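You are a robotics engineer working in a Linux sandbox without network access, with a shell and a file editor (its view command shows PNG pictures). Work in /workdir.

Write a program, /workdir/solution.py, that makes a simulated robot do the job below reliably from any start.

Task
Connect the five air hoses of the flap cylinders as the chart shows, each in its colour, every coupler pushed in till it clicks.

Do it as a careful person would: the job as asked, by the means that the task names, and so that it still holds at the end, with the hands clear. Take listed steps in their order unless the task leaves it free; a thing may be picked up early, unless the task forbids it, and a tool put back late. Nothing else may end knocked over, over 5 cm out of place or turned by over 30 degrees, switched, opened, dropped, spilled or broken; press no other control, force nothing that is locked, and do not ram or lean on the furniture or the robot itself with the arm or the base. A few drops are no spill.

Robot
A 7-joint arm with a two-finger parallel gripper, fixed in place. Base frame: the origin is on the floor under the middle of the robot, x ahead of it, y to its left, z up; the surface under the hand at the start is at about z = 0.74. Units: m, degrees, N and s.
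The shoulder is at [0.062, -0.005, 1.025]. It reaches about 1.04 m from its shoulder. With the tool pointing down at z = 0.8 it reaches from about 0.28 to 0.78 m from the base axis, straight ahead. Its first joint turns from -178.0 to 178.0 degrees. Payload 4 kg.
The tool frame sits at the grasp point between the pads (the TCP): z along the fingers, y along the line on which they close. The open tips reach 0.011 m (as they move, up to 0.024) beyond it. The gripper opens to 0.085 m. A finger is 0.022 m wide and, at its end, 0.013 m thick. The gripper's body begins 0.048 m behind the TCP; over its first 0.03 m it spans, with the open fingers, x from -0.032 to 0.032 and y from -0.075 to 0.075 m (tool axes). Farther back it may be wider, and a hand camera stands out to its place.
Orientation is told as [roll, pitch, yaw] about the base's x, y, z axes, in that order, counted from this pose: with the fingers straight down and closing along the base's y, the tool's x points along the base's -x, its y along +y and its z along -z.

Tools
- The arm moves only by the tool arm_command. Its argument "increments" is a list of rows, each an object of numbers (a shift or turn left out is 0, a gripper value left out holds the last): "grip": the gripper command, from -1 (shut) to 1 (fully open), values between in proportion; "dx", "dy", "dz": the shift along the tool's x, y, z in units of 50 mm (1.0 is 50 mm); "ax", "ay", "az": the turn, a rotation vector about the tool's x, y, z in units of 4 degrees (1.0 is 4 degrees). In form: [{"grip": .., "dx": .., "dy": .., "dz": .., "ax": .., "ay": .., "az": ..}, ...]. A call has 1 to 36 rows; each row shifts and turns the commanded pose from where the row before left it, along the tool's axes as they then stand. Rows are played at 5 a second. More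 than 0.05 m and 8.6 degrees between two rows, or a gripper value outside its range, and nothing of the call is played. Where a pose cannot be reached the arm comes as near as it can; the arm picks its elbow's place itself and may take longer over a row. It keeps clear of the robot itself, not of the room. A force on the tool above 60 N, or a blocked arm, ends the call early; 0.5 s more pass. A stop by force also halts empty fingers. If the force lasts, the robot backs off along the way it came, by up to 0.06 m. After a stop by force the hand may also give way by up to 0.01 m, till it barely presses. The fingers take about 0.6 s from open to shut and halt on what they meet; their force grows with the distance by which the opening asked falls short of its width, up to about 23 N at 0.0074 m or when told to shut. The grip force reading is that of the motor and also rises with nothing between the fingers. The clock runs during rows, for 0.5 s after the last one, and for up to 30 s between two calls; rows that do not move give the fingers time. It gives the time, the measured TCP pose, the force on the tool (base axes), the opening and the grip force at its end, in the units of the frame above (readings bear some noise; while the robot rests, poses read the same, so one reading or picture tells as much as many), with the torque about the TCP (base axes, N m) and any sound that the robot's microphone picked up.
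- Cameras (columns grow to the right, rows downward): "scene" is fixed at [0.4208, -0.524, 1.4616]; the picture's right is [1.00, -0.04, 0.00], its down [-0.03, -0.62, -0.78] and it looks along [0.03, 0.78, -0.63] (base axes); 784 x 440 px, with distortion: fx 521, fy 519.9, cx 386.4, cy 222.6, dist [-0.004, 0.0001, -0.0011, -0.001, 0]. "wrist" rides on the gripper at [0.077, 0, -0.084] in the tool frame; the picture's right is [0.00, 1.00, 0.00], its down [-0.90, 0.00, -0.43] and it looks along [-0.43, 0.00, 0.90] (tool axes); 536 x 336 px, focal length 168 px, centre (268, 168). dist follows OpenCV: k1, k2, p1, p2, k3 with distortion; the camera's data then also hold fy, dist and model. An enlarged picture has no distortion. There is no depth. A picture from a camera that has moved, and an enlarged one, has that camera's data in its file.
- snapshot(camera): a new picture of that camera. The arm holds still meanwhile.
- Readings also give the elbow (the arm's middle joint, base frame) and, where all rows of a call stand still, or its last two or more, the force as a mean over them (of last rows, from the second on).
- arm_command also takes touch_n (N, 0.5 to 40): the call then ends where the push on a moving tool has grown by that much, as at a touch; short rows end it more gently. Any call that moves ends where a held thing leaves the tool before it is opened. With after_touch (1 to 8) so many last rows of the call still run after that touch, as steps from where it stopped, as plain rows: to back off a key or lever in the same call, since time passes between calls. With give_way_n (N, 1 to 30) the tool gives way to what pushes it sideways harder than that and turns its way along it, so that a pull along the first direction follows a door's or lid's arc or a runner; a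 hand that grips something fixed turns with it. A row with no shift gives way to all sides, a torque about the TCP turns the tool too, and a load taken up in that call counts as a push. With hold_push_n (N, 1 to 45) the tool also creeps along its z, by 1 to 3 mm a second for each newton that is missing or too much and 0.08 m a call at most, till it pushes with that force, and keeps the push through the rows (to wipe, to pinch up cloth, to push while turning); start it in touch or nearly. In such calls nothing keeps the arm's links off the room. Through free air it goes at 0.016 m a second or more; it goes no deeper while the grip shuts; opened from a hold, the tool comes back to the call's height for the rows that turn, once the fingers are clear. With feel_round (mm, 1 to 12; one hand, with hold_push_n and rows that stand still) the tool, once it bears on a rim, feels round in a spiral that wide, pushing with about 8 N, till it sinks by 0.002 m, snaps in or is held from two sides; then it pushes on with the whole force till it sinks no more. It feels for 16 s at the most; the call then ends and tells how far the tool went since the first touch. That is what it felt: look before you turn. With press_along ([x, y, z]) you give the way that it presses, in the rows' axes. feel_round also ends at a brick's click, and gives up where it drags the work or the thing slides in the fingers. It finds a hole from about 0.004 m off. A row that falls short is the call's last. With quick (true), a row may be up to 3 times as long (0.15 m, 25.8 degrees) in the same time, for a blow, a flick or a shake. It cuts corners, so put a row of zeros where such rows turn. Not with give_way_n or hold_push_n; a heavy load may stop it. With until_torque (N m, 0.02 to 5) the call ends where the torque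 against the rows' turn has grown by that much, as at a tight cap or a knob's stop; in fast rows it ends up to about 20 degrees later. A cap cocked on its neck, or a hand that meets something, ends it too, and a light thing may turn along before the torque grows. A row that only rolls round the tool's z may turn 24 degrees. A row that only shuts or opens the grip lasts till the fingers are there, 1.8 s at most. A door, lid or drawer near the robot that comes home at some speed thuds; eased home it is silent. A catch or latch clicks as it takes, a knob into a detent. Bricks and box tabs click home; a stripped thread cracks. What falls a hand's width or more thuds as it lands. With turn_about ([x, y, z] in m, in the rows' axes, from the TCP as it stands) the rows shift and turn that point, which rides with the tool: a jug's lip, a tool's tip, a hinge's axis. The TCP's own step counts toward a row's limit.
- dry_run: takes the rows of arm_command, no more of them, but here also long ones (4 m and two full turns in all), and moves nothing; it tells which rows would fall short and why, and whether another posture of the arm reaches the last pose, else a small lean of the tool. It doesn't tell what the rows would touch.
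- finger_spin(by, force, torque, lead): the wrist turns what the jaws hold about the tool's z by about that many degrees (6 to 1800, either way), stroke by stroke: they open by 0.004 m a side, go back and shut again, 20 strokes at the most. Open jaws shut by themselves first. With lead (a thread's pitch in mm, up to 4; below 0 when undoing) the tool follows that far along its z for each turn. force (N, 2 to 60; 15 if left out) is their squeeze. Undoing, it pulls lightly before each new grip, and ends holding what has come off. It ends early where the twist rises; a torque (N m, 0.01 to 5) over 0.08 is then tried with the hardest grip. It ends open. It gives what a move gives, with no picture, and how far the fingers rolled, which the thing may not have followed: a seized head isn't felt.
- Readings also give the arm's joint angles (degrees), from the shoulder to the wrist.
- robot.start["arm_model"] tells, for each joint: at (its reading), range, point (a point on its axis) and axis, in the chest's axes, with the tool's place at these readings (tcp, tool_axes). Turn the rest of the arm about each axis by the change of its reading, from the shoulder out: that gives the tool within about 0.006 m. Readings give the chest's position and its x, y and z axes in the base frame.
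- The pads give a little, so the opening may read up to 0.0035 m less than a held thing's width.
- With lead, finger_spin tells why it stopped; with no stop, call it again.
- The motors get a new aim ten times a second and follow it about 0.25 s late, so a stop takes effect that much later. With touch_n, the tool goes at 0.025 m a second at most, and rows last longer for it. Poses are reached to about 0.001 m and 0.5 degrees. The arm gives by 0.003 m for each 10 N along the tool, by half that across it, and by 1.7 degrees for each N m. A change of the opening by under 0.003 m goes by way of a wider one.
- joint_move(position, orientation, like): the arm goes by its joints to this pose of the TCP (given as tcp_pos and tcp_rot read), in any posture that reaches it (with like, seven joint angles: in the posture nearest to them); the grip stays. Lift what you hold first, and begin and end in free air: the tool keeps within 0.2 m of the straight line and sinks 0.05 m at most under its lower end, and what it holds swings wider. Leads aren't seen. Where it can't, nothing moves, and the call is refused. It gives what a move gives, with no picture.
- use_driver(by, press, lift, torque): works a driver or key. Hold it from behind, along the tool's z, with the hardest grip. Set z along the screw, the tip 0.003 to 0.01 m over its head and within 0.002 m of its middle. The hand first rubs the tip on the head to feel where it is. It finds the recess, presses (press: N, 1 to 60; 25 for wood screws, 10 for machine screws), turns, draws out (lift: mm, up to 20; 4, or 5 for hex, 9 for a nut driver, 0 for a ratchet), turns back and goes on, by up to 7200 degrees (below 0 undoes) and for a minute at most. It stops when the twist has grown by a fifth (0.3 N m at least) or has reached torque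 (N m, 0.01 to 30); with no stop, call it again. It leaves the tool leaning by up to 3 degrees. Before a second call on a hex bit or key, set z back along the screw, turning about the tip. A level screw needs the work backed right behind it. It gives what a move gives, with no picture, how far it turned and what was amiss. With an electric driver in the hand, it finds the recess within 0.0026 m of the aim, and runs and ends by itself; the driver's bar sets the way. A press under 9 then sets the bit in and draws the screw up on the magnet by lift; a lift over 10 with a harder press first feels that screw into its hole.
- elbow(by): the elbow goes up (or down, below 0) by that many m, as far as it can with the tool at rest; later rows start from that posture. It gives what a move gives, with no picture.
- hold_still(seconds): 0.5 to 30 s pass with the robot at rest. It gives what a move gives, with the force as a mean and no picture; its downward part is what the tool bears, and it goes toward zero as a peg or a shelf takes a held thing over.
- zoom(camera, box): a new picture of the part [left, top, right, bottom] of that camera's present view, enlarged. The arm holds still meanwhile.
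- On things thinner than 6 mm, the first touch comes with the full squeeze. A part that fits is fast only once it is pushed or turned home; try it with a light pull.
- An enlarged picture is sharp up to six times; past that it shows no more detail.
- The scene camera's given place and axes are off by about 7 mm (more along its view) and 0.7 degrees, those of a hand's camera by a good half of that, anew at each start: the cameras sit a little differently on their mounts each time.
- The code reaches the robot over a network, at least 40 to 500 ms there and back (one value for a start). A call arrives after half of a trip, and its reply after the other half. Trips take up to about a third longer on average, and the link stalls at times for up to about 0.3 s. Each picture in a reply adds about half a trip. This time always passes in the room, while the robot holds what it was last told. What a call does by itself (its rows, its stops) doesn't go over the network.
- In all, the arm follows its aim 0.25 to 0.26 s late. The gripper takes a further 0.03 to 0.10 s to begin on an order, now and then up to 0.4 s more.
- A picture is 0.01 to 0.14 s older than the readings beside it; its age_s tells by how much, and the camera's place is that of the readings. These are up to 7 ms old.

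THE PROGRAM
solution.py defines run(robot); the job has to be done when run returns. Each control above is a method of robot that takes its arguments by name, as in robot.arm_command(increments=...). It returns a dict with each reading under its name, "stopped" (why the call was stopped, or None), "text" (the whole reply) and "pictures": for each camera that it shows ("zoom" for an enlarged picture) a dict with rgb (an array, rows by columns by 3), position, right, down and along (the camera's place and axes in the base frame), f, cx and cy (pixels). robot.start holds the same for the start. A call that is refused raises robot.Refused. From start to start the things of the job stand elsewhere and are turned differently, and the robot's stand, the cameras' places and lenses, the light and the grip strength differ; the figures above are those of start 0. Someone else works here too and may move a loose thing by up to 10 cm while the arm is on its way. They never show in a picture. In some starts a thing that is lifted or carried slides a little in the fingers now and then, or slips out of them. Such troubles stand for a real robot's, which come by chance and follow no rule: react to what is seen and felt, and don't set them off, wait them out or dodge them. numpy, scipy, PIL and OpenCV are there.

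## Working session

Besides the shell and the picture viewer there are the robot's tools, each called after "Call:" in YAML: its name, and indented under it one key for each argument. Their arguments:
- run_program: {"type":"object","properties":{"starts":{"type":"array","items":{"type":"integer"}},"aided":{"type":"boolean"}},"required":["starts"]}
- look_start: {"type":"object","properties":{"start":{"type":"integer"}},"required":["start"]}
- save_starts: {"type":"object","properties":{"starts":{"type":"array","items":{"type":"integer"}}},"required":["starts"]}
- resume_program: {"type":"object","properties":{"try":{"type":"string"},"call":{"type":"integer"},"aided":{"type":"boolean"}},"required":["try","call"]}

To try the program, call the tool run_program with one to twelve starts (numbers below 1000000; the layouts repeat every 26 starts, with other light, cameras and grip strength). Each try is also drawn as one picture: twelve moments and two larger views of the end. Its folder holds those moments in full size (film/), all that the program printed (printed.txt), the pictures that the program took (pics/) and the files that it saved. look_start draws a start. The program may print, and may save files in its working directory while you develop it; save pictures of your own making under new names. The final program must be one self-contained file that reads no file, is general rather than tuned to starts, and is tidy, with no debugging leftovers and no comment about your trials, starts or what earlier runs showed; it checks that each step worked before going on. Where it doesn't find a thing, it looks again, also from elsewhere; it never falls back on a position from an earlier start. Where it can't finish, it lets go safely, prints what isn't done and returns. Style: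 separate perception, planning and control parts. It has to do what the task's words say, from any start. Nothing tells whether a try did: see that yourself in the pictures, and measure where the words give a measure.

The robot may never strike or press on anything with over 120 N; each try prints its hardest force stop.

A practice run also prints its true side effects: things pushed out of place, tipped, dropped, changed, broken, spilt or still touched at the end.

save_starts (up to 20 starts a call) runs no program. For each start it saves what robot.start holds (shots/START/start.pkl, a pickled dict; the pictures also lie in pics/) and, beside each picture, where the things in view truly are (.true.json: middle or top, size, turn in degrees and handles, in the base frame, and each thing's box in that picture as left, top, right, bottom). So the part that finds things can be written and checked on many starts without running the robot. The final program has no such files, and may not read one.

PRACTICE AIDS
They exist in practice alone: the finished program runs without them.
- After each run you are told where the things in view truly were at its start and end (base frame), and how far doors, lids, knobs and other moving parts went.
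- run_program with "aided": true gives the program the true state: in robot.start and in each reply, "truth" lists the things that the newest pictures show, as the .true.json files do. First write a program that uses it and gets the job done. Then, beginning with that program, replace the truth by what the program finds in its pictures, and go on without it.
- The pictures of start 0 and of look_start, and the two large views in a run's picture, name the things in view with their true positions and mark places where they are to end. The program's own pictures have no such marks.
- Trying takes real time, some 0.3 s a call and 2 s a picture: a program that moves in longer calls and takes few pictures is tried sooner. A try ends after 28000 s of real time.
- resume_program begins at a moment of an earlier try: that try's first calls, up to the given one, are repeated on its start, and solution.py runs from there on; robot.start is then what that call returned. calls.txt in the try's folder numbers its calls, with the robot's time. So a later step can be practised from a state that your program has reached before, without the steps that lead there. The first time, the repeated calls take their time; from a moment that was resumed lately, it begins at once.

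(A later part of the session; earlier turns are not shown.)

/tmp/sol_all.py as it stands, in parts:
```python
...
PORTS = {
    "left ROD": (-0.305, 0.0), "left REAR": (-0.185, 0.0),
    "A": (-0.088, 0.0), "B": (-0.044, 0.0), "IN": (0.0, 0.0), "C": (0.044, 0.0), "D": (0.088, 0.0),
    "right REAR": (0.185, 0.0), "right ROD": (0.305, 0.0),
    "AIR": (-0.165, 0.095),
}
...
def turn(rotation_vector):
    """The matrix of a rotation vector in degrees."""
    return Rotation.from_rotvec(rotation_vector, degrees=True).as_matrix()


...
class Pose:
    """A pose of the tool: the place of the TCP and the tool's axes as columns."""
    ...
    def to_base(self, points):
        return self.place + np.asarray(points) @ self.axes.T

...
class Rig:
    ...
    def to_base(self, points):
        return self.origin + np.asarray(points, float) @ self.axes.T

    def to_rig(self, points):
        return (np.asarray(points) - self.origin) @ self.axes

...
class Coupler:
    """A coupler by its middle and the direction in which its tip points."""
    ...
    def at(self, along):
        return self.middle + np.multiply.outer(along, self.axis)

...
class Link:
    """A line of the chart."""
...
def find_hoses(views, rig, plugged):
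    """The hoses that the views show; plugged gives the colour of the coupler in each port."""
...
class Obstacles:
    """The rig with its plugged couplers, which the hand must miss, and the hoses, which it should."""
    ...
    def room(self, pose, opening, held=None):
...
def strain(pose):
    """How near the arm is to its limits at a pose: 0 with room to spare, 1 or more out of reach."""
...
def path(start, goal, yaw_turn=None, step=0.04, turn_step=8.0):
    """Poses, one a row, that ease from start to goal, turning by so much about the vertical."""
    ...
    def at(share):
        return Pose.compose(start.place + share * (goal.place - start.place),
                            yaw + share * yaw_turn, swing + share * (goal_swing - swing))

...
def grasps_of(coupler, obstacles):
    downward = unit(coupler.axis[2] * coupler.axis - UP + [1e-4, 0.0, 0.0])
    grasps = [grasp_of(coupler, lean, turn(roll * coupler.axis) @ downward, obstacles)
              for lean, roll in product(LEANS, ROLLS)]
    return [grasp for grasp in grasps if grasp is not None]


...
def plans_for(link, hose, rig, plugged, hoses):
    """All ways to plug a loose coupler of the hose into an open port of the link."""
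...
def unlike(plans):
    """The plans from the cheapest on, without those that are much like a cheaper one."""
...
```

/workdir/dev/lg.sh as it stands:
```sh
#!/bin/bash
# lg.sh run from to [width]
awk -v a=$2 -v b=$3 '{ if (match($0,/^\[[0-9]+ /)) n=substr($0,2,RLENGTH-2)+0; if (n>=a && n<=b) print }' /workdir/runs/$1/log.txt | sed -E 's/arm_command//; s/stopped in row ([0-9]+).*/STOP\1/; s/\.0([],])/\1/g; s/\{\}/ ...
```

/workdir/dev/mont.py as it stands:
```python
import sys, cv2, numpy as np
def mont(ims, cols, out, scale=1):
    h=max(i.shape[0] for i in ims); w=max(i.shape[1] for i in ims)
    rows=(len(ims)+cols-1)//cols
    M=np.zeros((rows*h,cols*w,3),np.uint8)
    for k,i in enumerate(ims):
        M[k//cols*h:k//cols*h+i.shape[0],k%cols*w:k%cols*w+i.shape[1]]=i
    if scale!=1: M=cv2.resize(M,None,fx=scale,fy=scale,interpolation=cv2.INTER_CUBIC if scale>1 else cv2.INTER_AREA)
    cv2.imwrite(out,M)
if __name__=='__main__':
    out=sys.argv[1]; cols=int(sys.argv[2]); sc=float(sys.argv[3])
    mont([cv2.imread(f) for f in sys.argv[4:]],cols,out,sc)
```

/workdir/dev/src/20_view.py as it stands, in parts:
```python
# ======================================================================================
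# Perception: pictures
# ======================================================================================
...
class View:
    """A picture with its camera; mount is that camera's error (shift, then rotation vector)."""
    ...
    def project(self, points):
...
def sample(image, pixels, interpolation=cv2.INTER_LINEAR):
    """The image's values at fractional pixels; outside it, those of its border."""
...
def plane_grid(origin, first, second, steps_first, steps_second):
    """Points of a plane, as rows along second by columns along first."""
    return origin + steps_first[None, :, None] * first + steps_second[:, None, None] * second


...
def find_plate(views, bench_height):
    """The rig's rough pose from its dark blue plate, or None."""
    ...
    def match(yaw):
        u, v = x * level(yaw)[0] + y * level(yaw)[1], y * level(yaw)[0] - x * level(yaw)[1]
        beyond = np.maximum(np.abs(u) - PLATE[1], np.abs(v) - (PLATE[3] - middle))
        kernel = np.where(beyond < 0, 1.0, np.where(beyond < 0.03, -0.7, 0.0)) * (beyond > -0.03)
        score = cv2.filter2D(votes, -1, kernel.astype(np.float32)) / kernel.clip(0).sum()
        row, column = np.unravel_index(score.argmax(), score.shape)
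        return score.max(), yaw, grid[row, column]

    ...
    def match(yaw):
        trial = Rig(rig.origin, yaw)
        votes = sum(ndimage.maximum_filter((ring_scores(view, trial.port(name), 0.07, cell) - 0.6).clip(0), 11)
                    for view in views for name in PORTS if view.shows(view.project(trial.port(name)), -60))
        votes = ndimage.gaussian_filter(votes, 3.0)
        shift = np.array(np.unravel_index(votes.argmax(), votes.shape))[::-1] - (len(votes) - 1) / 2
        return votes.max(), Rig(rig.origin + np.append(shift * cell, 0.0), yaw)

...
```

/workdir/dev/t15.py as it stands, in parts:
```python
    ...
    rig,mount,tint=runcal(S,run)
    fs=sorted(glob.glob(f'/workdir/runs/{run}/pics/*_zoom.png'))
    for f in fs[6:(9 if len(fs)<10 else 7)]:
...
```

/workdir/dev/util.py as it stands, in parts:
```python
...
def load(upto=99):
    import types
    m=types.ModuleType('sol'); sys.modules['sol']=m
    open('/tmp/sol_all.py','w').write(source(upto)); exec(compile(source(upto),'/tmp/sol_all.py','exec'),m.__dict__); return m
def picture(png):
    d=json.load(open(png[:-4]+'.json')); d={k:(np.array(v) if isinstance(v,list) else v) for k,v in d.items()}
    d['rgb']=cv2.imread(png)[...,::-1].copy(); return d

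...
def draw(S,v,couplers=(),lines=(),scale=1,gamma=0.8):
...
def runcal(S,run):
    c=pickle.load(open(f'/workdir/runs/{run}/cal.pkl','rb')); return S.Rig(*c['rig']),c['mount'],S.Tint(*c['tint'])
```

View /workdir/runs/013_start12/film.png

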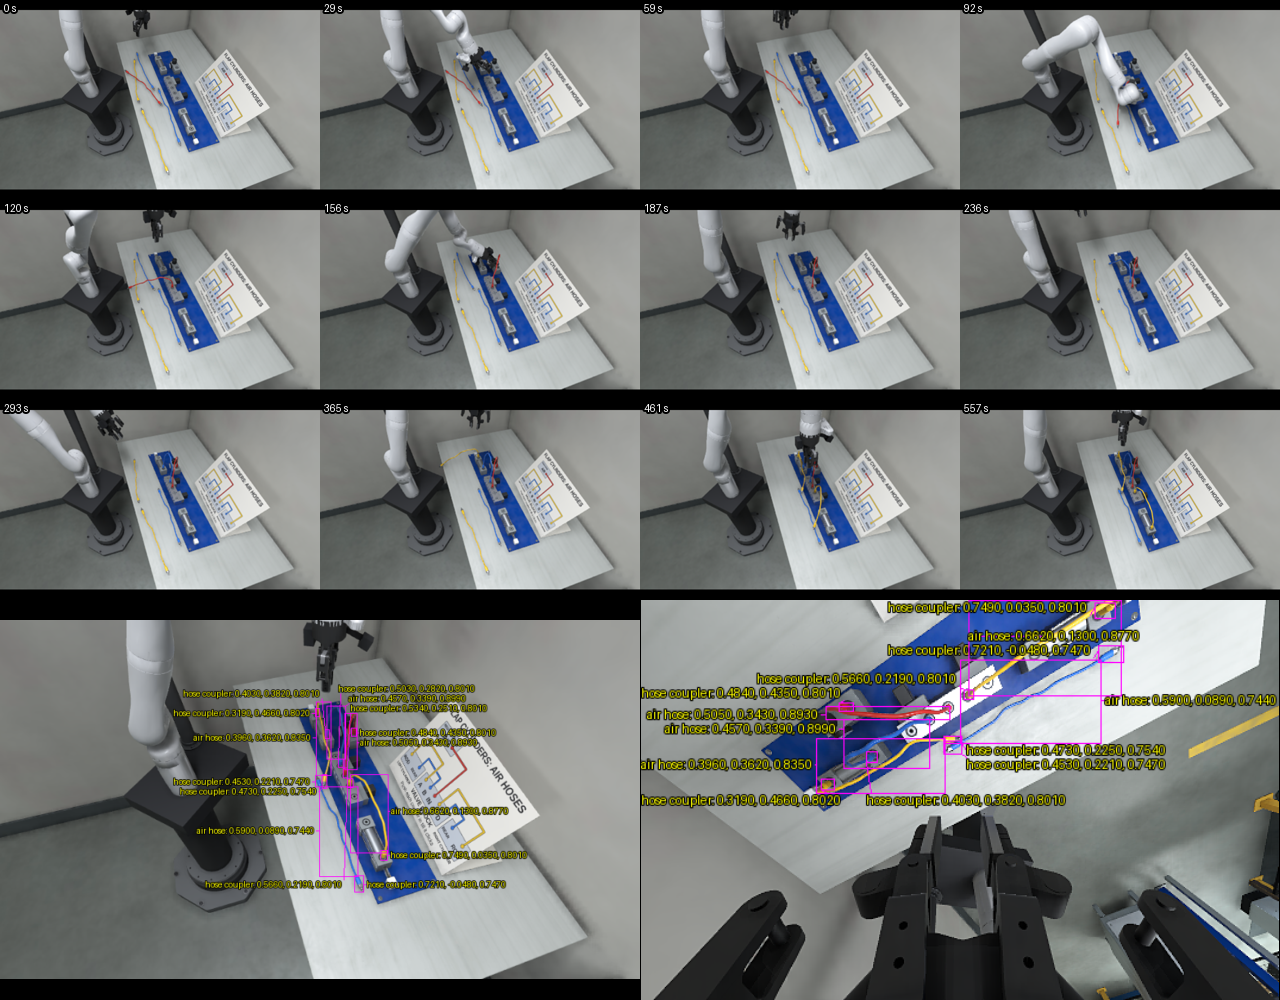

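```bash
cd /workdir; for s in 0 4 8 21; do echo == $s; n=$(grep -a REFUSED runs/013_start$s/log.txt | head -1 | sed -E 's/^\[([0-9]+).*/\1/'); dev/lg.sh 013_start$s $((n-9)) $n 150 | grep -v "zoom\|see_held\|enter\|Trace"; done; python3 - <<'E'
import pickle,numpy as np
np.set_printoptions(precision=4,suppress=True)
s=pickle.load(open('/workdir/shots/0/start.pkl','rb'))
print(s['arm_model'])
E
```

```text
== 0
[142 228s] . 16 [0.4639, 0.4425, 0.8431] [0, -45, 55] F [0.3, -0.5, -0.3] op 0.014 j [15, 48, -42, 118, -32, -28, -123] 
[144 229s] . 4 [0.463, 0.441, 0.8348] [0, -46, 55] F [-0.3, 0.2, -1.2] op 0.014 j [14, 50, -43, 119, -29, -31, -124] 
[145 232s] . 10 {'touch_n': 6.0} [0.4627, 0.4414, 0.8269] [0, -46, 55] F [-0.4, 0.4, 4.3] op 0.014 j [13, 52, -44, 119, -28, -32, -125] 
[146 234s] . 9 {'touch_n': 30.0} [0.4626, 0.4417, 0.818] [0, -47, 55] F [-2.2, -1.9, 15.1] op 0.014 j [13, 54, -44, 120, -26, -35, -125] heard: snap
[146 234s] push_home cpu 0.0 True
[147 235s] . 1 [0.4625, 0.4416, 0.8179] [0, -47, 55] F [0.5, 0.1, 0.2] op 0.0262 j [13, 54, -44, 120, -26, -35, -125] 
[148 237s] . 6 [0.4448, 0.4123, 0.8413] [1, -45, 54] F [0.8, 0.2, -0.1] op 0.0262 j [10, 48, -45, 124, -30, -31, -125] 
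[149 237s] . dry_run
[150 243s] . 22 [0.0984, 0.4321, 1.0217] [8, 36, -162] F [0.7, -0.9, -0.1] op 0.0262 j [85, 27, -36, 94, -132, -86, 62] 
[151 244s] . 5 [0.098, 0.4311, 1.1207] [8, 36, -162] F [0.5, -0.3, 0.6] op 0.0262 j [84, 22, -37, 82, -134, -98, 74] 
[151 244s] REFUSED joint_move it found no way there; nothing moved
 File "solution.py", line 1643, in run
 _run(_Proxy(robot))
 ~~~~^^^^^^^^^^^^^^^
 File "solution.py", line 1571, in run
 Job(robot).run()
 ~~~~~~~~~~~~~~^^
 File "solution.py", line 1563, in run
 self.step(links)
 ~~~~~~~~~^^^^^^^
 File "solution.py", line 1553, in step
 found = self.survey(self.rig.to_base([0.2 * side, -0.11, -0.02]))
 File "solution.py", line 1616, in outer
 r = inner(*a, **k)
 File "solution.py", line 1392, in survey
 views = self.views_of(target, slants, span, 1.7)
 File "solution.py", line 1361, in views_of
 ~~~~~~~~~~~^^^^^^
 File "solution.py", line 1349, in travel
 self.straighten(winding)
 ~~~~~~~~~~~~~~~^^^^^^^^^
 File "solution.py", line 1342, in straighten
 arm.swing_to(Pose.compose(place, bearing + np.clip(winding, 20, 340.0), np.zeros(3)), winding)
 ~~~~~~~~~~~~^^^^^^^^^^^^^^^^^^^^^^^^^^^^^^^^^^^^^^^^^^^^^^^^^^^^^^^^^^^^^^^^^^^^^^^^^^^^^^^^^^^^
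 File "solution.py", line 1285, in swing_to
 self.take(self.robot.joint_move(position=goal.place.tolist(), orientation=angles.tolist(), like=like))
 ~~~~~~~~~~~~~~~~~~~~~^^^^^^^^^^^^^^^^^^^^^^^^^^^^^^^^^^^^^^^^^^^^^^^^^^^^^^^^^^^^^^^^^^^^^^
 File "solution.py", line 1587, in call
 r = getattr(self._robot, name)(**kw)
 return self._answer()
 ~~~~~~~~~~~~^^
Refused: it found no way there; nothing moved

== 4
[73 122s] . 2 [0.4035, 0.5679, 0.8337] [-1, -46, 35] F [-0.9, 0.4, -0.2] op 0.014 j [95, 52, 40, 103, 9, -5, 128] 
[74 123s] . 2 [0.4022, 0.5687, 0.8335] [-1, -46, 35] F [-0.8, 0, -1] op 0.014 j [96, 52, 40, 103, 9, -4, 128] 
[75 124s] . 2 [0.4033, 0.5677, 0.8334] [-1, -46, 35] F [-0.2, 0.8, -1.1] op 0.014 j [95, 52, 40, 103, 9, -5, 128] 
[76 126s] . 9 {'touch_n': 6.0} [0.4026, 0.569, 0.827] [-1, -46, 36] F [-1.5, 0.7, 4.4] op 0.014 j [96, 53, 41, 103, 9, -6, 127] 
[77 129s] . 10 {'touch_n': 30.0} [0.4027, 0.5684, 0.8191] [-0, -47, 35] F [-3, -3.7, 17.1] op 0.014 j [96, 54, 41, 104, 8, -7, 126] heard: snap
[77 129s] push_home cpu 0.0 True
[78 131s] . 1 [0.4026, 0.5683, 0.819] [-0, -47, 35] F [0, -0.5, 0.9] op 0.0257 j [96, 54, 41, 104, 9, -8, 126] 
[79 133s] . 6 [0.3742, 0.5487, 0.8393] [-1, -45, 36] F [0.6, -0.1, -0.5] op 0.0257 j [100, 50, 43, 108, 9, -4, 126] 
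[80 133s] . dry_run
[81 137s] . 12 [0.1238, 0.4027, 1.0763] [22, -13, -44] F [-1, -0.2, 0.5] op 0.0257 j [158, 41, 105, 98, -24, 73, 85] 
[82 139s] . 4 [0.1246, 0.4018, 1.1197] [21, -13, -44] F [0.5, -0.4, -0.2] op 0.0257 j [157, 39, 107, 91, -22, 80, 85] 
[82 139s] REFUSED joint_move it found no way there; nothing moved
 File "solution.py", line 1643, in run
 _run(_Proxy(robot))
 ~~~~^^^^^^^^^^^^^^^
 File "solution.py", line 1571, in run
 Job(robot).run()
 ~~~~~~~~~~~~~~^^
 File "solution.py", line 1563, in run
 self.step(links)
 ~~~~~~~~~^^^^^^^
 File "solution.py", line 1553, in step
 found = self.survey(self.rig.to_base([0.2 * side, -0.11, -0.02]))
 File "solution.py", line 1616, in outer
 r = inner(*a, **k)
 File "solution.py", line 1392, in survey
 views = self.views_of(target, slants, span, 1.7)
 File "solution.py", line 1361, in views_of
 ~~~~~~~~~~~^^^^^^
 File "solution.py", line 1349, in travel
 self.straighten(winding)
 ~~~~~~~~~~~~~~~^^^^^^^^^
 File "solution.py", line 1342, in straighten
 arm.swing_to(Pose.compose(place, bearing + np.clip(winding, 20, 340.0), np.zeros(3)), winding)
 ~~~~~~~~~~~~^^^^^^^^^^^^^^^^^^^^^^^^^^^^^^^^^^^^^^^^^^^^^^^^^^^^^^^^^^^^^^^^^^^^^^^^^^^^^^^^^^^^
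 File "solution.py", line 1285, in swing_to
 self.take(self.robot.joint_move(position=goal.place.tolist(), orientation=angles.tolist(), like=like))
 ~~~~~~~~~~~~~~~~~~~~~^^^^^^^^^^^^^^^^^^^^^^^^^^^^^^^^^^^^^^^^^^^^^^^^^^^^^^^^^^^^^^^^^^^^^^
 File "solution.py", line 1587, in call
 r = getattr(self._robot, name)(**kw)
 return self._answer()
 ~~~~~~~~~~~~^^
Refused: it found no way there; nothing moved

== 8
[143 224s] . 4 [0.5345, 0.2997, 0.8341] [0, -46, 55] F [0.1, 1.3, -0.8] op 0.014 j [36, 41, 24, 123, -121, 45, -34] 
[144 225s] . 2 [0.5336, 0.299, 0.8343] [0, -46, 55] F [-0.3, -1, -0.6] op 0.014 j [36, 41, 24, 123, -121, 45, -34] 
[145 226s] . 2 [0.5335, 0.299, 0.833] [0, -46, 55] F [0.2, -0.3, 0] op 0.014 j [36, 42, 24, 123, -121, 46, -33] 
[146 228s] . 9 {'touch_n': 6.0} [0.5331, 0.2994, 0.825] [1, -46, 54] F [-0.2, 0.3, 2.7] op 0.014 j [35, 43, 24, 123, -122, 47, -32] 
[147 231s] . 9 {'touch_n': 30.0} [0.533, 0.2992, 0.8179] [1, -47, 54] F [-2.9, -1.8, 14.2] op 0.014 j [35, 44, 24, 124, -124, 49, -30] heard: snap
[147 231s] push_home cpu 0.0 True
[148 232s] . 1 [0.533, 0.2992, 0.8178] [1, -47, 55] F [-0.5, 0.5, -0.4] op 0.0259 j [35, 44, 24, 124, -124, 49, -30] 
[149 234s] . 6 [0.5135, 0.2712, 0.8393] [0, -45, 55] F [-0.6, -0.2, -0.6] op 0.0259 j [34, 39, 25, 128, -119, 47, -31] 
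[150 234s] . dry_run
[151 240s] . 18 [0.169, 0.3234, 1.0225] [-11, 35, 160] F [0.4, -0.5, -0.1] op 0.0259 j [156, 64, 119, 114, -34, 71, -48] 
[152 241s] . 5 [0.1679, 0.3251, 1.1196] [-11, 35, 160] F [0.3, 0.6, 0] op 0.0259 j [155, 57, 126, 101, -26, 82, -48] 
[152 241s] REFUSED joint_move it found no way there; nothing moved
 File "solution.py", line 1643, in run
 _run(_Proxy(robot))
 ~~~~^^^^^^^^^^^^^^^
 File "solution.py", line 1571, in run
 Job(robot).run()
 ~~~~~~~~~~~~~~^^
 File "solution.py", line 1563, in run
 self.step(links)
 ~~~~~~~~~^^^^^^^
 File "solution.py", line 1553, in step
 found = self.survey(self.rig.to_base([0.2 * side, -0.11, -0.02]))
 File "solution.py", line 1616, in outer
 r = inner(*a, **k)
 File "solution.py", line 1392, in survey
 views = self.views_of(target, slants, span, 1.7)
 File "solution.py", line 1361, in views_of
 ~~~~~~~~~~~^^^^^^
 File "solution.py", line 1349, in travel
 self.straighten(winding)
 ~~~~~~~~~~~~~~~^^^^^^^^^
 File "solution.py", line 1342, in straighten
 arm.swing_to(Pose.compose(place, bearing + np.clip(winding, 20, 340.0), np.zeros(3)), winding)
 ~~~~~~~~~~~~^^^^^^^^^^^^^^^^^^^^^^^^^^^^^^^^^^^^^^^^^^^^^^^^^^^^^^^^^^^^^^^^^^^^^^^^^^^^^^^^^^^^
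 File "solution.py", line 1285, in swing_to
 self.take(self.robot.joint_move(position=goal.place.tolist(), orientation=angles.tolist(), like=like))
 ~~~~~~~~~~~~~~~~~~~~~^^^^^^^^^^^^^^^^^^^^^^^^^^^^^^^^^^^^^^^^^^^^^^^^^^^^^^^^^^^^^^^^^^^^^^
 File "solution.py", line 1587, in call
 r = getattr(self._robot, name)(**kw)
 return self._answer()
 ~~~~~~~~~~~~^^
Refused: it found no way there; nothing moved

== 21
[83 152s] . 4 [0.5076, 0.4613, 0.8351] [-1, -47, 36] F [1.1, 0.4, 0] op 0.0138 j [76, 48, 36, 112, 19, -20, 133] 
[84 153s] . 2 [0.5077, 0.4614, 0.8353] [-1, -47, 36] F [0.2, -0.3, -0.2] op 0.0138 j [76, 48, 36, 112, 19, -20, 133] 
[85 154s] . 2 [0.5083, 0.462, 0.8338] [-1, -47, 36] F [-0.4, -0.2, -0.2] op 0.0138 j [76, 48, 36, 112, 19, -20, 133] 
[86 157s] . 9 {'touch_n': 6.0} [0.5081, 0.4621, 0.8261] [-1, -47, 36] F [-0.5, 1.9, 3] op 0.0138 j [76, 50, 36, 112, 19, -22, 133] 
[87 160s] . 9 {'touch_n': 30.0} [0.5083, 0.462, 0.8188] [0, -48, 35] F [-4, -1.8, 15.1] op 0.0138 j [76, 51, 36, 113, 18, -24, 133] heard: snap
[87 160s] push_home cpu 0.0 True
[88 162s] . 1 [0.5082, 0.4617, 0.8186] [0, -48, 35] F [0, -0.4, 0.6] op 0.0258 j [76, 51, 36, 113, 18, -24, 133] 
[89 164s] . 6 [0.4804, 0.442, 0.841] [-2, -46, 36] F [0.3, 0.3, 1.1] op 0.0258 j [80, 46, 39, 118, 18, -22, 134] 
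[90 164s] . dry_run
[91 171s] . 16 [0.2059, 0.2782, 1.0607] [29, -0, -71] F [0.8, 0, 0.6] op 0.0258 j [141, 64, 144, 120, 133, -88, -68] 
[92 173s] . 4 [0.2051, 0.2767, 1.1196] [29, -0, -71] F [1.4, -0.1, 0] op 0.0258 j [141, 59, 148, 111, 137, -93, -70] 
[92 173s] REFUSED joint_move it found no way there; nothing moved
 File "solution.py", line 1643, in run
 _run(_Proxy(robot))
 ~~~~^^^^^^^^^^^^^^^
 File "solution.py", line 1571, in run
 Job(robot).run()
 ~~~~~~~~~~~~~~^^
 File "solution.py", line 1563, in run
 self.step(links)
 ~~~~~~~~~^^^^^^^
 File "solution.py", line 1553, in step
 found = self.survey(self.rig.to_base([0.2 * side, -0.11, -0.02]))
 File "solution.py", line 1616, in outer
 r = inner(*a, **k)
 File "solution.py", line 1392, in survey
 views = self.views_of(target, slants, span, 1.7)
 File "solution.py", line 1361, in views_of
 ~~~~~~~~~~~^^^^^^
 File "solution.py", line 1349, in travel
 self.straighten(winding)
 ~~~~~~~~~~~~~~~^^^^^^^^^
 File "solution.py", line 1342, in straighten
 arm.swing_to(Pose.compose(place, bearing + np.clip(winding, 20, 340.0), np.zeros(3)), winding)
 ~~~~~~~~~~~~^^^^^^^^^^^^^^^^^^^^^^^^^^^^^^^^^^^^^^^^^^^^^^^^^^^^^^^^^^^^^^^^^^^^^^^^^^^^^^^^^^^^
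 File "solution.py", line 1285, in swing_to
 self.take(self.robot.joint_move(position=goal.place.tolist(), orientation=angles.tolist(), like=like))
 ~~~~~~~~~~~~~~~~~~~~~^^^^^^^^^^^^^^^^^^^^^^^^^^^^^^^^^^^^^^^^^^^^^^^^^^^^^^^^^^^^^^^^^^^^^^
 File "solution.py", line 1587, in call
 r = getattr(self._robot, name)(**kw)
 return self._answer()
 ~~~~~~~~~~~~^^
Refused: it found no way there; nothing moved

{'at': [27.1, 26.9, -12.57, 75.48, 5.77, 78.18, 140.45], 'range': [[-175.0, 175.0], [-126.0, 126.0], [-175.0, 175.0], [2.0, 145.0], [-175.0, 175.0], [-117.0, 117.0], [-175.0, 175.0]], 'point': [[0.06, 0.0, -0.1284], [0.0624, -0.0048, 0.0], [0.1501, 0.0329, 0.1876], [0.2309, 0.0812, 0.3759], [0.3843, 0.2161, 0.334], [0.4642, 0.2822, 0.3124], [0.4642, 0.2825, 0.145]], 'axis': [[0.0, 0.0, 1.0], [-0.4556, 0.8902, 0.0], [-0.4028, -0.2061, -0.8918], [-0.6175, 0.7804, 0.0985], [-0.7551, -0.6231, 0.2038], [-0.6365, 0.7713, 0.0001], [-0.0007, -0.0007, 1.0]], 'slides': [False, False, False, False, False, False, False], 'tcp': [0.4643, 0.2826, 0.0029], 'tool_axes': [[-1.0, 0.0003, -0.0007], [0.0003, 1.0, 0.0007], [0.0007, 0.0007, -1.0]]}
```

```bash
cd /workdir; sed -i 's#/workdir/runs/$1/log.txt |#/workdir/runs/$1/log.txt | grep -a "^\\[" |#' dev/lg.sh; cat > dev/sm.sh <<'E'
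#!/bin/bash
# step summary without hoses
grep -a '^\[' /workdir/runs/$1/log.txt | grep -av '   \. ' | grep -av 'see_held cpu [0-9.]* \[\|push_home cpu [0-9.]* True\|^\[[0-9s ]*\] take cpu\|enter cpu [0-9.]* depth\|survey cpu' | sed -E 's/ cpu [0-9.]+//' | cut -c1-${2:-170}
E
chmod +x dev/sm.sh; dev/sm.sh 013_start18; dev/sm.sh 013_start12 | tail -8; dev/lg.sh 013_start12 295 310 200 | grep dry | head
```

```text
[18 27s] find_rig [0.5692, 0.4278, 0.7897] -44.97 mount [0.7, 3.39, -2.6] [0.63, -0.47, -0.45] Tint(white=array([146. , 144. , 130.5], dtype=float32), plate_hue=0.1459593
[31 53s] choose 74 plans: red->IN from [-0.056, -0.256, -0.043] lean 45.0 op 0.032 tilt 44 heading 60 wind 42->86 cost 2.94 (0.12, 0.64)
[36 69s] sight_coupler moved [0.2, -0.2, -2.0] 3.1 deg err_mm [-0.2, 0.4, -1.8] tilt 87 mine 86.1
[65 124s] choose 9 plans: red->AIR from [-0.247, -0.094, -0.041] lean 38.0 op 0.019 tilt 29 heading -10 wind 293->333 cost 4.40 (1.94, 0.26)
[70 138s] sight_coupler moved [0.7, -0.6, -0.6] 4.1 deg err_mm [-0.3, 0.1, -0.6] tilt 73 mine 72.6
[105 208s] choose 224 plans: yellow->left ROD from [0.044, -0.119, -0.044] lean 45.0 op 0.032 tilt 33 heading -40 wind 275->280 cost 1.99 (0.11, 0.28)
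[110 221s] sight_coupler moved [-0.6, 0.1, 0.7] 9.2 deg err_mm [-0.5, -0.5, -0.8] tilt 90 mine 86.8
[134 268s] choose SETBACK no way to take a coupler and bring it to its port
[144 284s] choose SETBACK no way to take a coupler and bring it to its port
[154 301s] choose SETBACK no way to take a coupler and bring it to its port
[164 316s] choose 50 plans: blue->B from [0.069, -0.224, -0.042] lean 52.0 op 0.032 tilt 57 heading -90 wind 50->254 cost 4.96 (0.33, 2.03)
[169 329s] sight_coupler moved [0.3, -0.7, -1.8] 6.2 deg err_mm [0.7, -0.2, -0.8] tilt 90 mine 89.1
[177 348s] see_held None 
[177 348s] enter None
[192 381s] choose 79 plans: blue->left REAR from [-0.003, -0.066, -0.042] lean 45.0 op 0.024 tilt 42 heading -30 wind 267->302 cost 4.51 (0.96, 2.36)
[197 395s] sight_coupler moved [-0.3, -0.4, -1.0] 3.9 deg err_mm [0.1, 0.3, -0.7] tilt 90 mine 88.9
[197 395s] take SETBACK there is no room for the fingers
[207 411s] choose 72 plans: blue->left REAR from [0.068, -0.223, -0.041] lean 38.0 op 0.032 tilt 45 heading -60 wind 53->266 cost 5.12 (0.33, 2.92)
[212 426s] sight_coupler moved [0.7, -0.9, -2.8] 8.6 deg err_mm [0.2, 0.3, -1.3] tilt 90 mine 88.3
[221 449s] see_held None 
[221 449s] enter None
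[240 494s] choose 201 plans: blue->right REAR from [0.067, -0.218, -0.046] lean 45.0 op 0.032 tilt 35 heading 50 wind 68->90 cost 1.94 (0.36, 0.44)
[245 506s] sight_coupler moved [0.4, -0.5, 1.4] 7.5 deg err_mm [-0.1, 0.0, -1.6] tilt 90 mine 87.1
[269 551s] choose SETBACK no way to take a coupler and bring it to its port
[279 568s] choose SETBACK no way to take a coupler and bring it to its port
[213 372s] sight_coupler moved [0.8, 1.1, -1.1] 11.8 deg err_mm [-0.4, 0.5, 0.8] tilt 51 mine 52.8
[237 410s] choose 36 plans: yellow->C from [0.086, -0.226, -0.044] lean 45.0 op 0.032 tilt 44 heading -20 wind 332->362 cost 4.14 (0.29, 0.95)
[242 420s] sight_coupler moved [0.7, -0.5, 1.0] 1.5 deg err_mm [0.9, 0.2, 0.4] tilt 90 mine 87.8
[266 457s] choose 216 plans: yellow->right ROD from [0.25, -0.077, -0.029] lean 45.0 op 0.032 tilt 32 heading 20 wind 54->81 cost 0.07 (0.00, 0.07)
[271 470s] sight_coupler moved [-0.5, -0.3, 0.3] 4.1 deg err_mm [-1.0, -0.4, 0.1] tilt 31 mine 28.8
[294 505s] choose SETBACK no way to take a coupler and bring it to its port
[307 526s] choose SETBACK no way to take a coupler and bring it to its port
[316 536s] choose SETBACK no way to take a coupler and bring it to its port
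[295 505s] . dry_run
[298 510s] . dry_run
[302 520s] . dry_run
[305 523s] . dry_run
[308 526s] . dry_run
```

View /workdir/runs/013_start18/film.png

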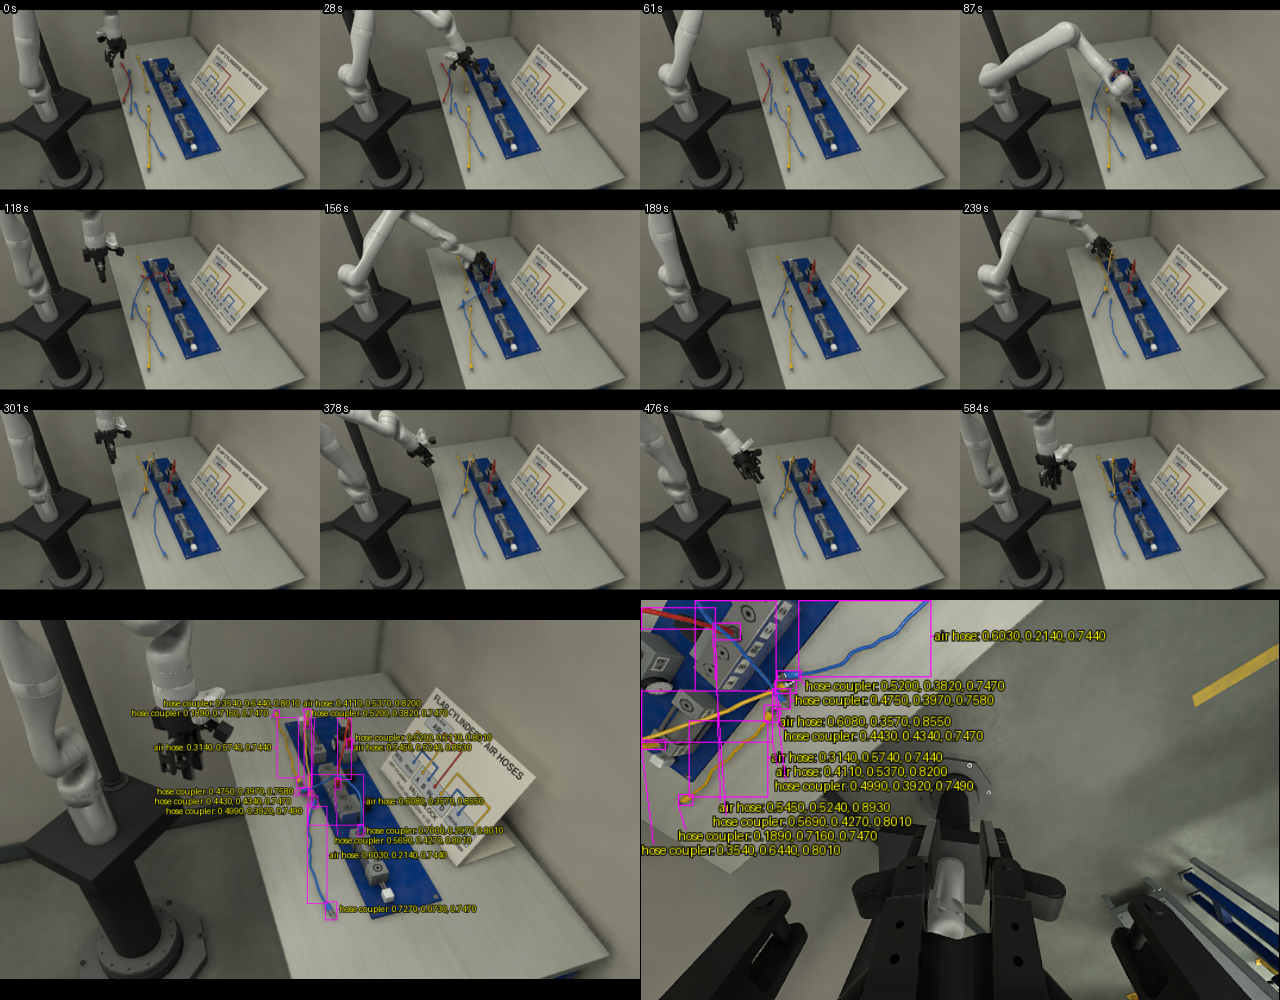

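```bash
cd /workdir/dev; cat > t16.py <<'E'
from util import *
import time,sys
S=load()
def replay(run,pics,plugged,link):
    rig,mount,tint=runcal(S,run)
    vs=[S.View(picture(f'/workdir/runs/{run}/pics/{p:03d}_zoom.png'),mount,tint) for p in pics]
    print(vs[0].rgb.shape)
    hs=S.find_hoses(vs,rig,plugged)
    for h in hs:
        print(h.colour,len(h.line),h.ports,[(np.round(rig.to_rig(c.middle),3).tolist(),np.round(c.axis@rig.axes,2).tolist(),len(S.grasps_of(c,S.Obstacles(rig,plugged,hs,without=c)))) for c in h.loose])
        if h.colour==link.colour and h.loose:
            ps=S.plans_for(link,h,rig,plugged,hs); print('   plans',len(ps),[round(p.cost,1) for p in S.unlike(ps)[:8]])
    return vs,hs
def pics(run): return [int(os.path.basename(f)[:3]) for f in sorted(glob.glob(f'/workdir/runs/{run}/pics/*_zoom.png'))]
p=pics('013_start12')
pl={'IN':'red','AIR':'red','B':'blue','left REAR':'blue','left ROD':'yellow','A':'yellow','C':'yellow','right ROD':'yellow'}
vs,hs=replay('013_start12',p[-6:-3],pl,S.Link('blue',('D','right REAR')))
ims=[draw(S,v,[c for h in hs for c in h.loose],[h.line for h in hs]) for v in vs]
p=pics('013_start18')
pl={'IN':'red','AIR':'red','left ROD':'yellow','right REAR':'blue'}
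vs,hs=replay('013_start18',p[-6:-3],pl,S.Link('blue',('D','right REAR')))
ims+=[draw(S,v,[c for h in hs for c in h.loose],[h.line for h in hs]) for v in vs]
mont(ims,3,'a.png',0.75)
E
python3 t16.py; python3 -c "
import pickle
for s in (0,5,9): print(repr(pickle.load(open(f'/workdir/shots/{s}/start.pkl','rb'))['text'][-200:]))"
```

```text
(336, 536, 3)
red 10 ['IN'] []
blue 43 [] [([0.344, -0.079, -0.043], [1.0, -0.0, 0.01], 0), ([-0.035, -0.079, -0.04], [-0.99, -0.06, 0.16], 0)]
   plans 0 []
yellow 43 ['C', 'right ROD'] []
(336, 536, 3)
red 23 ['IN'] []
red 2 ['AIR'] []
blue 43 ['right REAR'] []
blue 43 [] [([0.363, -0.139, -0.042], [0.98, 0.15, 0.12], 3), ([-0.003, -0.066, -0.043], [-0.86, 0.51, -0.04], 0)]
   plans 19 [np.float64(4.5), np.float64(4.7), np.float64(4.8), np.float64(5.4), np.float64(5.6)]
blue 43 [] [([0.253, 0.128, -0.052], [0.96, -0.27, 0.04], 0)]
   plans 0 []
yellow 24 [] [([-0.095, -0.084, -0.045], [0.89, 0.18, -0.42], 9)]
yellow 22 [] [([-0.05, -0.071, -0.035], [0.9, -0.41, -0.12], 6)]
'ce: 0.1\njoint angles: [27.1, 26.9, -12.6, 75.5, 5.8, 78.2, 140.5]\nelbow: [0.2322, 0.0788, 1.4001]\nchest position: [0.0, -0.0001, 1.0248]\nchest axes: [[1.0, 0.0, 0.0], [0.0, 1.0, 0.0], [0.0, 0.0, 1.0]]'
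': 0.1\njoint angles: [52.9, 14.8, 0.6, 79.8, -0.2, 85.4, 127.6]\nelbow: [0.1289, 0.0838, 1.4333]\nchest position: [-0.0001, 0.0002, 1.0247]\nchest axes: [[1.0, 0.0, 0.0], [0.0, 1.0, 0.0], [0.0, 0.0, 1.0]]'
'p_force: 0.0\njoint angles: [63.6, 17.1, 2.3, 78.6, -0.7, 84.3, 118.6]\nelbow: [0.1203, 0.1098, 1.4285]\nchest position: [0.0, 0.0, 1.0248]\nchest axes: [[1.0, 0.0, 0.0], [0.0, 1.0, 0.0], [0.0, 0.0, 1.0]]'
```

View /workdir/dev/a.png

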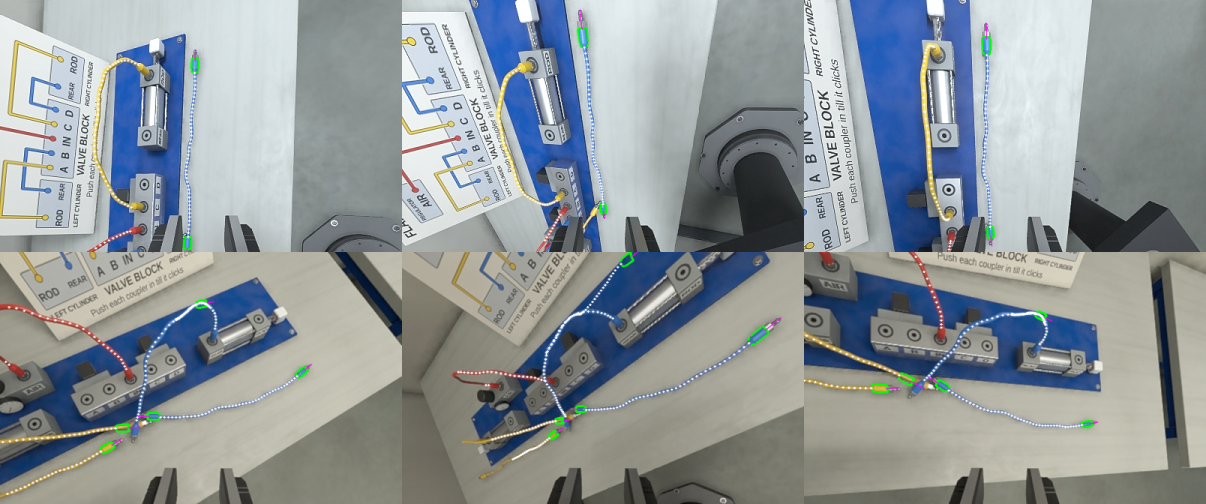

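```bash
cd /workdir/dev; cat > t17.py <<'E'
from util import *
S=load()
run='013_start12'
rig,mount,tint=runcal(S,run)
c=S.Coupler('blue',rig.to_base([0.344,-0.079,-0.043]),rig.axes@[1,0,0.])
ob=S.Obstacles(rig,{'right ROD':'y'},[])
for lean in (38,45):
  for roll in (0,8,18,32,-8,-18):
    side=S.turn(roll*c.axis)@-S.UP
    sine, cosine = np.sin(np.radians(lean)), np.cos(np.radians(lean))
    x, z = cosine * c.axis - sine * side, cosine * side + sine * c.axis
    axes = np.column_stack([x, np.cross(z, x), z])
    def pose_at(depth):
        heel = c.at(S.TOE_PLACE - 2 * S.PAD_HALF_WIDTH * cosine) + depth * side
        return S.Pose(heel - axes @ [-S.PAD_HALF_WIDTH, 0.0, S.PAD_END], axes)
    print(lean,roll,round(S.strain(pose_at(0.007)),2),[[np.round(1000*np.array(S.astuple(ob.room(pose_at(d),op))[:2]),1).tolist() for d in (0.004,0.006,0.011)] for op in (0.024,0.019)])
E
python3 t17.py; python3 - <<'E'
import cv2,numpy as np,sys
sys.path.insert(0,'/workdir/dev')
from util import *
S=load(39)
ims=[]
for s in range(26):
    st=pickle.load(open(f'/workdir/shots/{s}/start.pkl','rb'))
    v=S.View(st['pictures']['scene']); rig=S.find_plate([v],0.74)
    g=S.plane_grid(rig.to_base([0,0,-0.043]),rig.right,-rig.back,np.arange(-0.56,0.56,0.0028),np.arange(-0.08,0.34,0.0028))
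    im=S.sample(v.rgb,v.project(g))[...,::-1].astype(np.uint8).copy(); cv2.putText(im,str(s),(2,14),0,0.5,(0,0,255),2); ims.append(im)
mont(ims,4,'/workdir/dev/a.png',1)
E
```

```text
38 0 0.0 [[[-1.0, -4.6], [-1.0, -6.6], [-4.4, -11.6]], [[1.5, -4.6], [0.5, -6.6], [-4.5, -11.6]]]
38 8 0.0 [[[-0.9, 4.1], [-2.9, 2.2], [-7.8, -1.4]], [[-0.6, 4.1], [-2.5, 2.2], [-7.5, -1.4]]]
38 18 0.0 [[[-5.0, 14.0], [-6.9, 13.5], [-11.6, 10.1]], [[-4.2, 14.0], [-6.1, 13.5], [-10.9, 10.1]]]
38 32 0.0 [[[-10.1, -0.7], [-11.8, -2.3], [-16.0, -6.6]], [[-8.8, -0.7], [-10.5, -2.3], [-14.7, -6.6]]]
38 -8 0.0 [[[-0.9, -15.4], [-2.9, -17.4], [-7.8, -19.6]], [[-0.6, -15.4], [-2.5, -17.4], [-7.5, -19.6]]]
38 -18 0.0 [[[-5.0, -16.1], [-6.9, -16.4], [-11.6, -18.0]], [[-4.2, -16.1], [-6.1, -16.4], [-10.9, -18.0]]]
45 0 0.0 [[[-1.0, -9.3], [-1.0, -11.3], [-4.4, -16.0]], [[1.5, -9.3], [0.5, -11.3], [-4.5, -16.0]]]
45 8 0.0 [[[-0.9, 0.6], [-2.9, -1.2], [-7.8, -6.1]], [[-0.6, 0.6], [-2.6, -1.2], [-7.5, -6.1]]]
45 18 0.0 [[[-5.0, 12.2], [-6.9, 10.3], [-11.6, 5.6]], [[-4.2, 12.2], [-6.1, 10.3], [-10.9, 5.6]]]
45 32 0.0 [[[-10.1, -4.7], [-11.8, -6.4], [-16.0, -10.6]], [[-8.8, -4.7], [-10.5, -6.4], [-14.7, -10.6]]]
45 -8 0.0 [[[-0.9, -20.0], [-2.9, -19.7], [-7.8, -19.9]], [[-0.6, -20.0], [-2.6, -19.7], [-7.5, -19.9]]]
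45 -18 0.0 [[[-5.0, -17.3], [-6.9, -17.9], [-11.6, -19.4]], [[-4.2, -17.3], [-6.1, -17.9], [-10.9, -19.4]]]
```

View /workdir/dev/a.png

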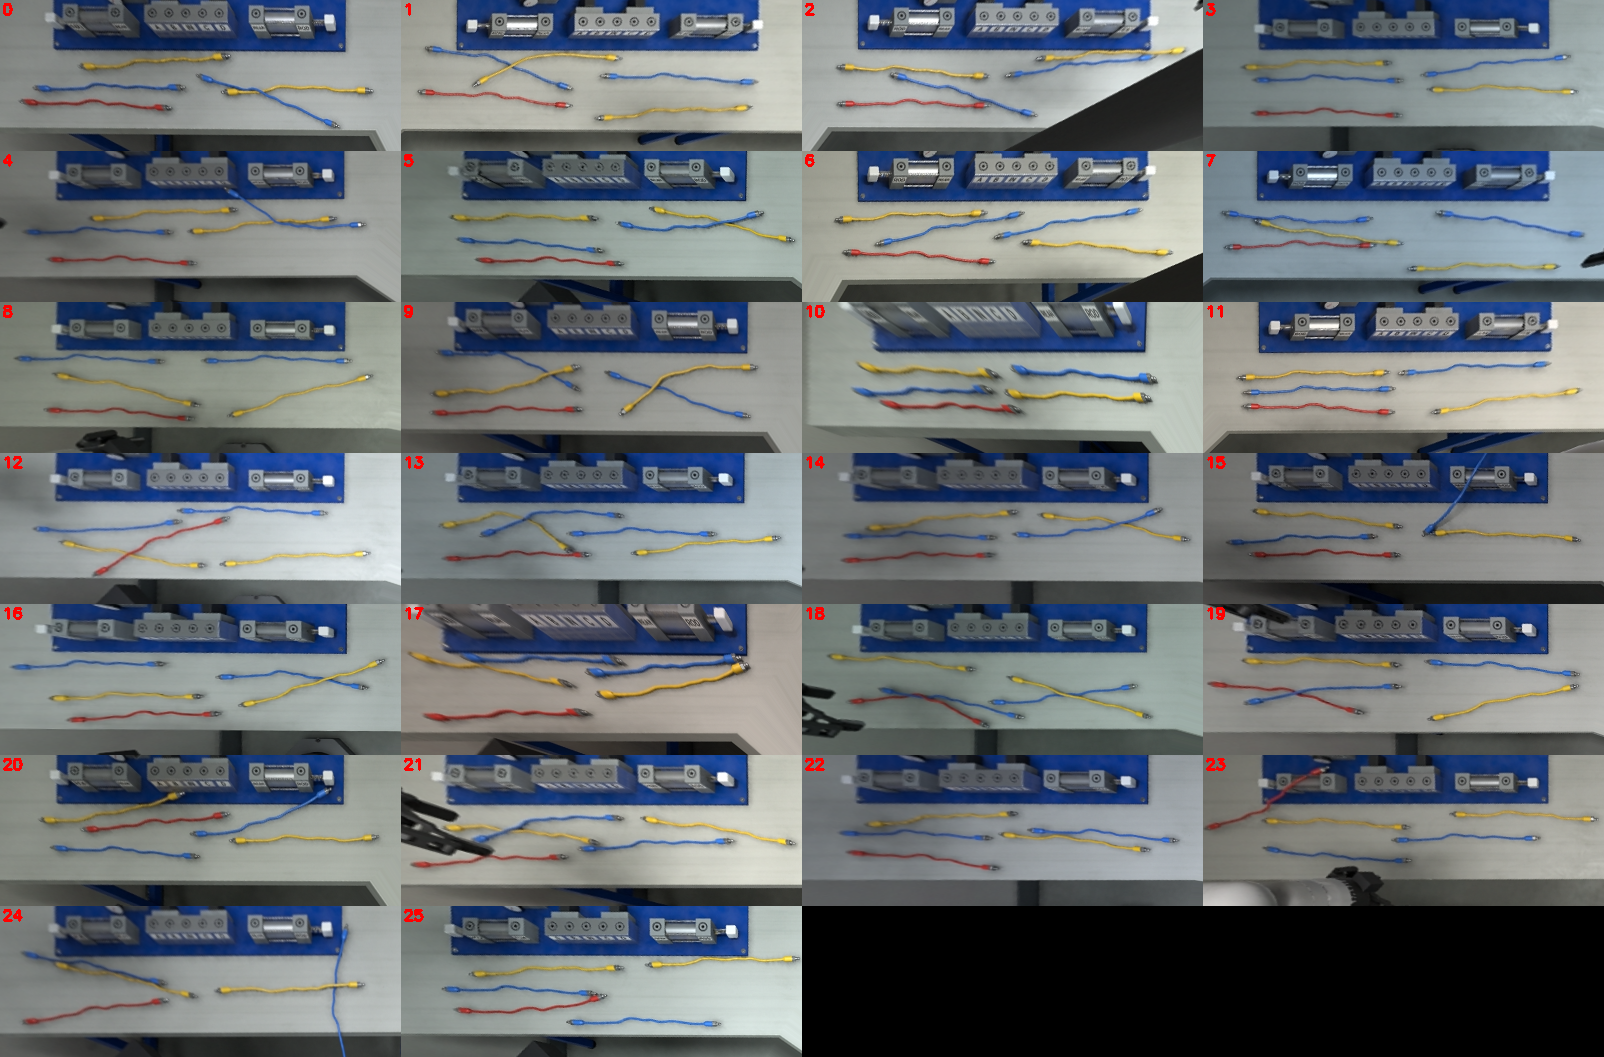

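```bash
cd /workdir; dev/lg.sh 013_start18 173 182 170 | grep -v take; dev/lg.sh 013_start18 217 222 170 | grep -v take;  dev/sm.sh 013_start1 | grep -a -B3 -A1 "None\|False"; python3 - <<'E'
import re,glob,numpy as np,sys
sys.path.insert(0,'/workdir/dev')
from util import *
S=load(19)
out=[]
for f in sorted(glob.glob('/workdir/runs/013*/log.txt')):
    seen=set()
    for l in open(f):
        m=re.match(r"\s+(\w+) n=\d+ ports=\['([\w ]+)'\] \[([^\]]+)\] ax \[([^\]]+)\]",l)
        if m and m[2] not in seen:
            seen.add(m[2]); p=np.array(eval(m[3])); a=np.array(eval(m[4])); d=p[:2]-S.PORTS[m[2]]
            out.append((m[2],round(float(np.linalg.norm(d)),3),int(np.degrees(np.arctan2(d[1],d[0]))),float(a[2])))
print(out)
E
grep -n "zoom" runs/013_start18/calls.txt | awk -F: '{print NR": "$2$3}' | grep -a " 17[5-8]\| 22[0-2]" | cut -c1-60; ls runs/013_start18/pics/*zoom.png | wc -l
```

```text
[173 337s] . 8 [0.4533, 0.2388, 0.8729] [0, 47, 107] F [-0.2, 0.1, -0.3] op 0.0138 j [84, 64, 62, 82, -9, 74, -104] 
[174 337s] . zoom
[174 337s] see_held cpu 0.1 [-1.55, -0.28, 25.51] yaw/pivot [-0.4, 47.33] err_mm [-0.3, 0, -0.6] tilt 90 mine 89.8
[175 346s] . 36 [0.4937, 0.5016, 0.8577] [0, -43, -45] F [0.3, 0, -0.5] op 0.014 j [69, 72, 12, 31, 29, 92, 69] 
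[176 348s] . 5 [0.5248, 0.4716, 0.8423] [1, -43, -45] F [0.2, -0.4, 0.2] op 0.014 j [66, 70, 12, 39, 30, 85, 68] 
[177 348s] . zoom
[177 348s] see_held cpu 0.7 None 
[177 348s] enter cpu 0.7 None
[178 358s] . 36 [0.4588, 0.2815, 0.8712] [27, 38, 150] F [0.1, 0.4, 0] op 0.0137 j [81, 61, 51, 76, -1, 76, -81] 
[179 360s] . 7 [0.4555, 0.2385, 0.8716] [0, 47, 107] F [-0.1, -0.5, -0.9] op 0.0137 j [84, 64, 62, 82, -9, 74, -104] 
[180 364s] . 19 {'touch_n': 3.0} [0.4541, 0.2384, 0.7821] [0, 47, 107] F [-0.7, -0.8, 0.6] op 0.0137 j [83, 72, 57, 83, -13, 67, -108] 
[181 366s] . 1 [0.4541, 0.2384, 0.7821] [0, 47, 107] F [-0.3, 0.9, -0.4] op 0.0315 j [83, 72, 57, 83, -13, 67, -108] 
[182 368s] . 6 [0.4446, 0.2669, 0.8492] [0, 47, 107] F [0.4, -0.4, 0.7] op 0.0315 j [84, 67, 59, 78, -10, 76, -108] 
[217 435s] . 8 [0.4553, 0.2383, 0.8757] [0, 36, 108] F [0.3, 0, 0.4] op 0.0137 j [80, 55, 57, 86, -10, 69, -102] 
[218 435s] . zoom
[218 435s] see_held cpu 0.1 [0.95, -0.25, 25.81] yaw/pivot [-0.18, 36.77] err_mm [0.2, -0, -0.5] tilt 90 mine 89.6
[219 444s] . 36 [0.3854, 0.5113, 0.9301] [34, -35, -72] F [0.6, -0.3, -0.3] op 0.0137 j [86, 52, 16, 67, 36, 74, 30] 
[220 449s] . 18 [0.4178, 0.5624, 0.8435] [1, -53, -16] F [-0.1, 0.1, 0.3] op 0.0137 j [84, 64, 10, 62, 48, 68, 62] 
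[221 449s] . zoom
[221 449s] see_held cpu 1.0 None 
[221 449s] enter cpu 1.0 None
[222 458s] . 36 [0.4241, 0.3658, 0.9297] [34, 16, -159] F [0.7, 1.2, 0.4] op 0.0137 j [84, 46, 36, 79, 12, 70, -44] 
[('IN', 0.252, -138, -0.66), ('left ROD', 0.255, -12, -0.6), ('IN', 0.258, -151, -0.61), ('left ROD', 0.265, -11, -0.66), ('left REAR', 0.238, -13, -0.74), ('right ROD', 0.255, -148, -0.59), ('IN', 0.291, -113, -0.44), ('B', 0.263, -164, -0.61), ('left ROD', 0.285, -100, -0.44), ('C', 0.22, -20, -0.85), ('IN', 0.264, -159, -0.23), ('left ROD', 0.247, -30, 0.19), ('right REAR', 0.246, -159, -0.79), ('IN', 0.258, -148, -0.59), ('IN', 0.255, -142, -0.57), ('IN', 0.242, -137, -0.76), ('left ROD', 0.253, -25, -0.66)]
26: 110 221.9 s zoom
41: 177 348.6 s zoom
53: 221 449.3 s zoom
66
```

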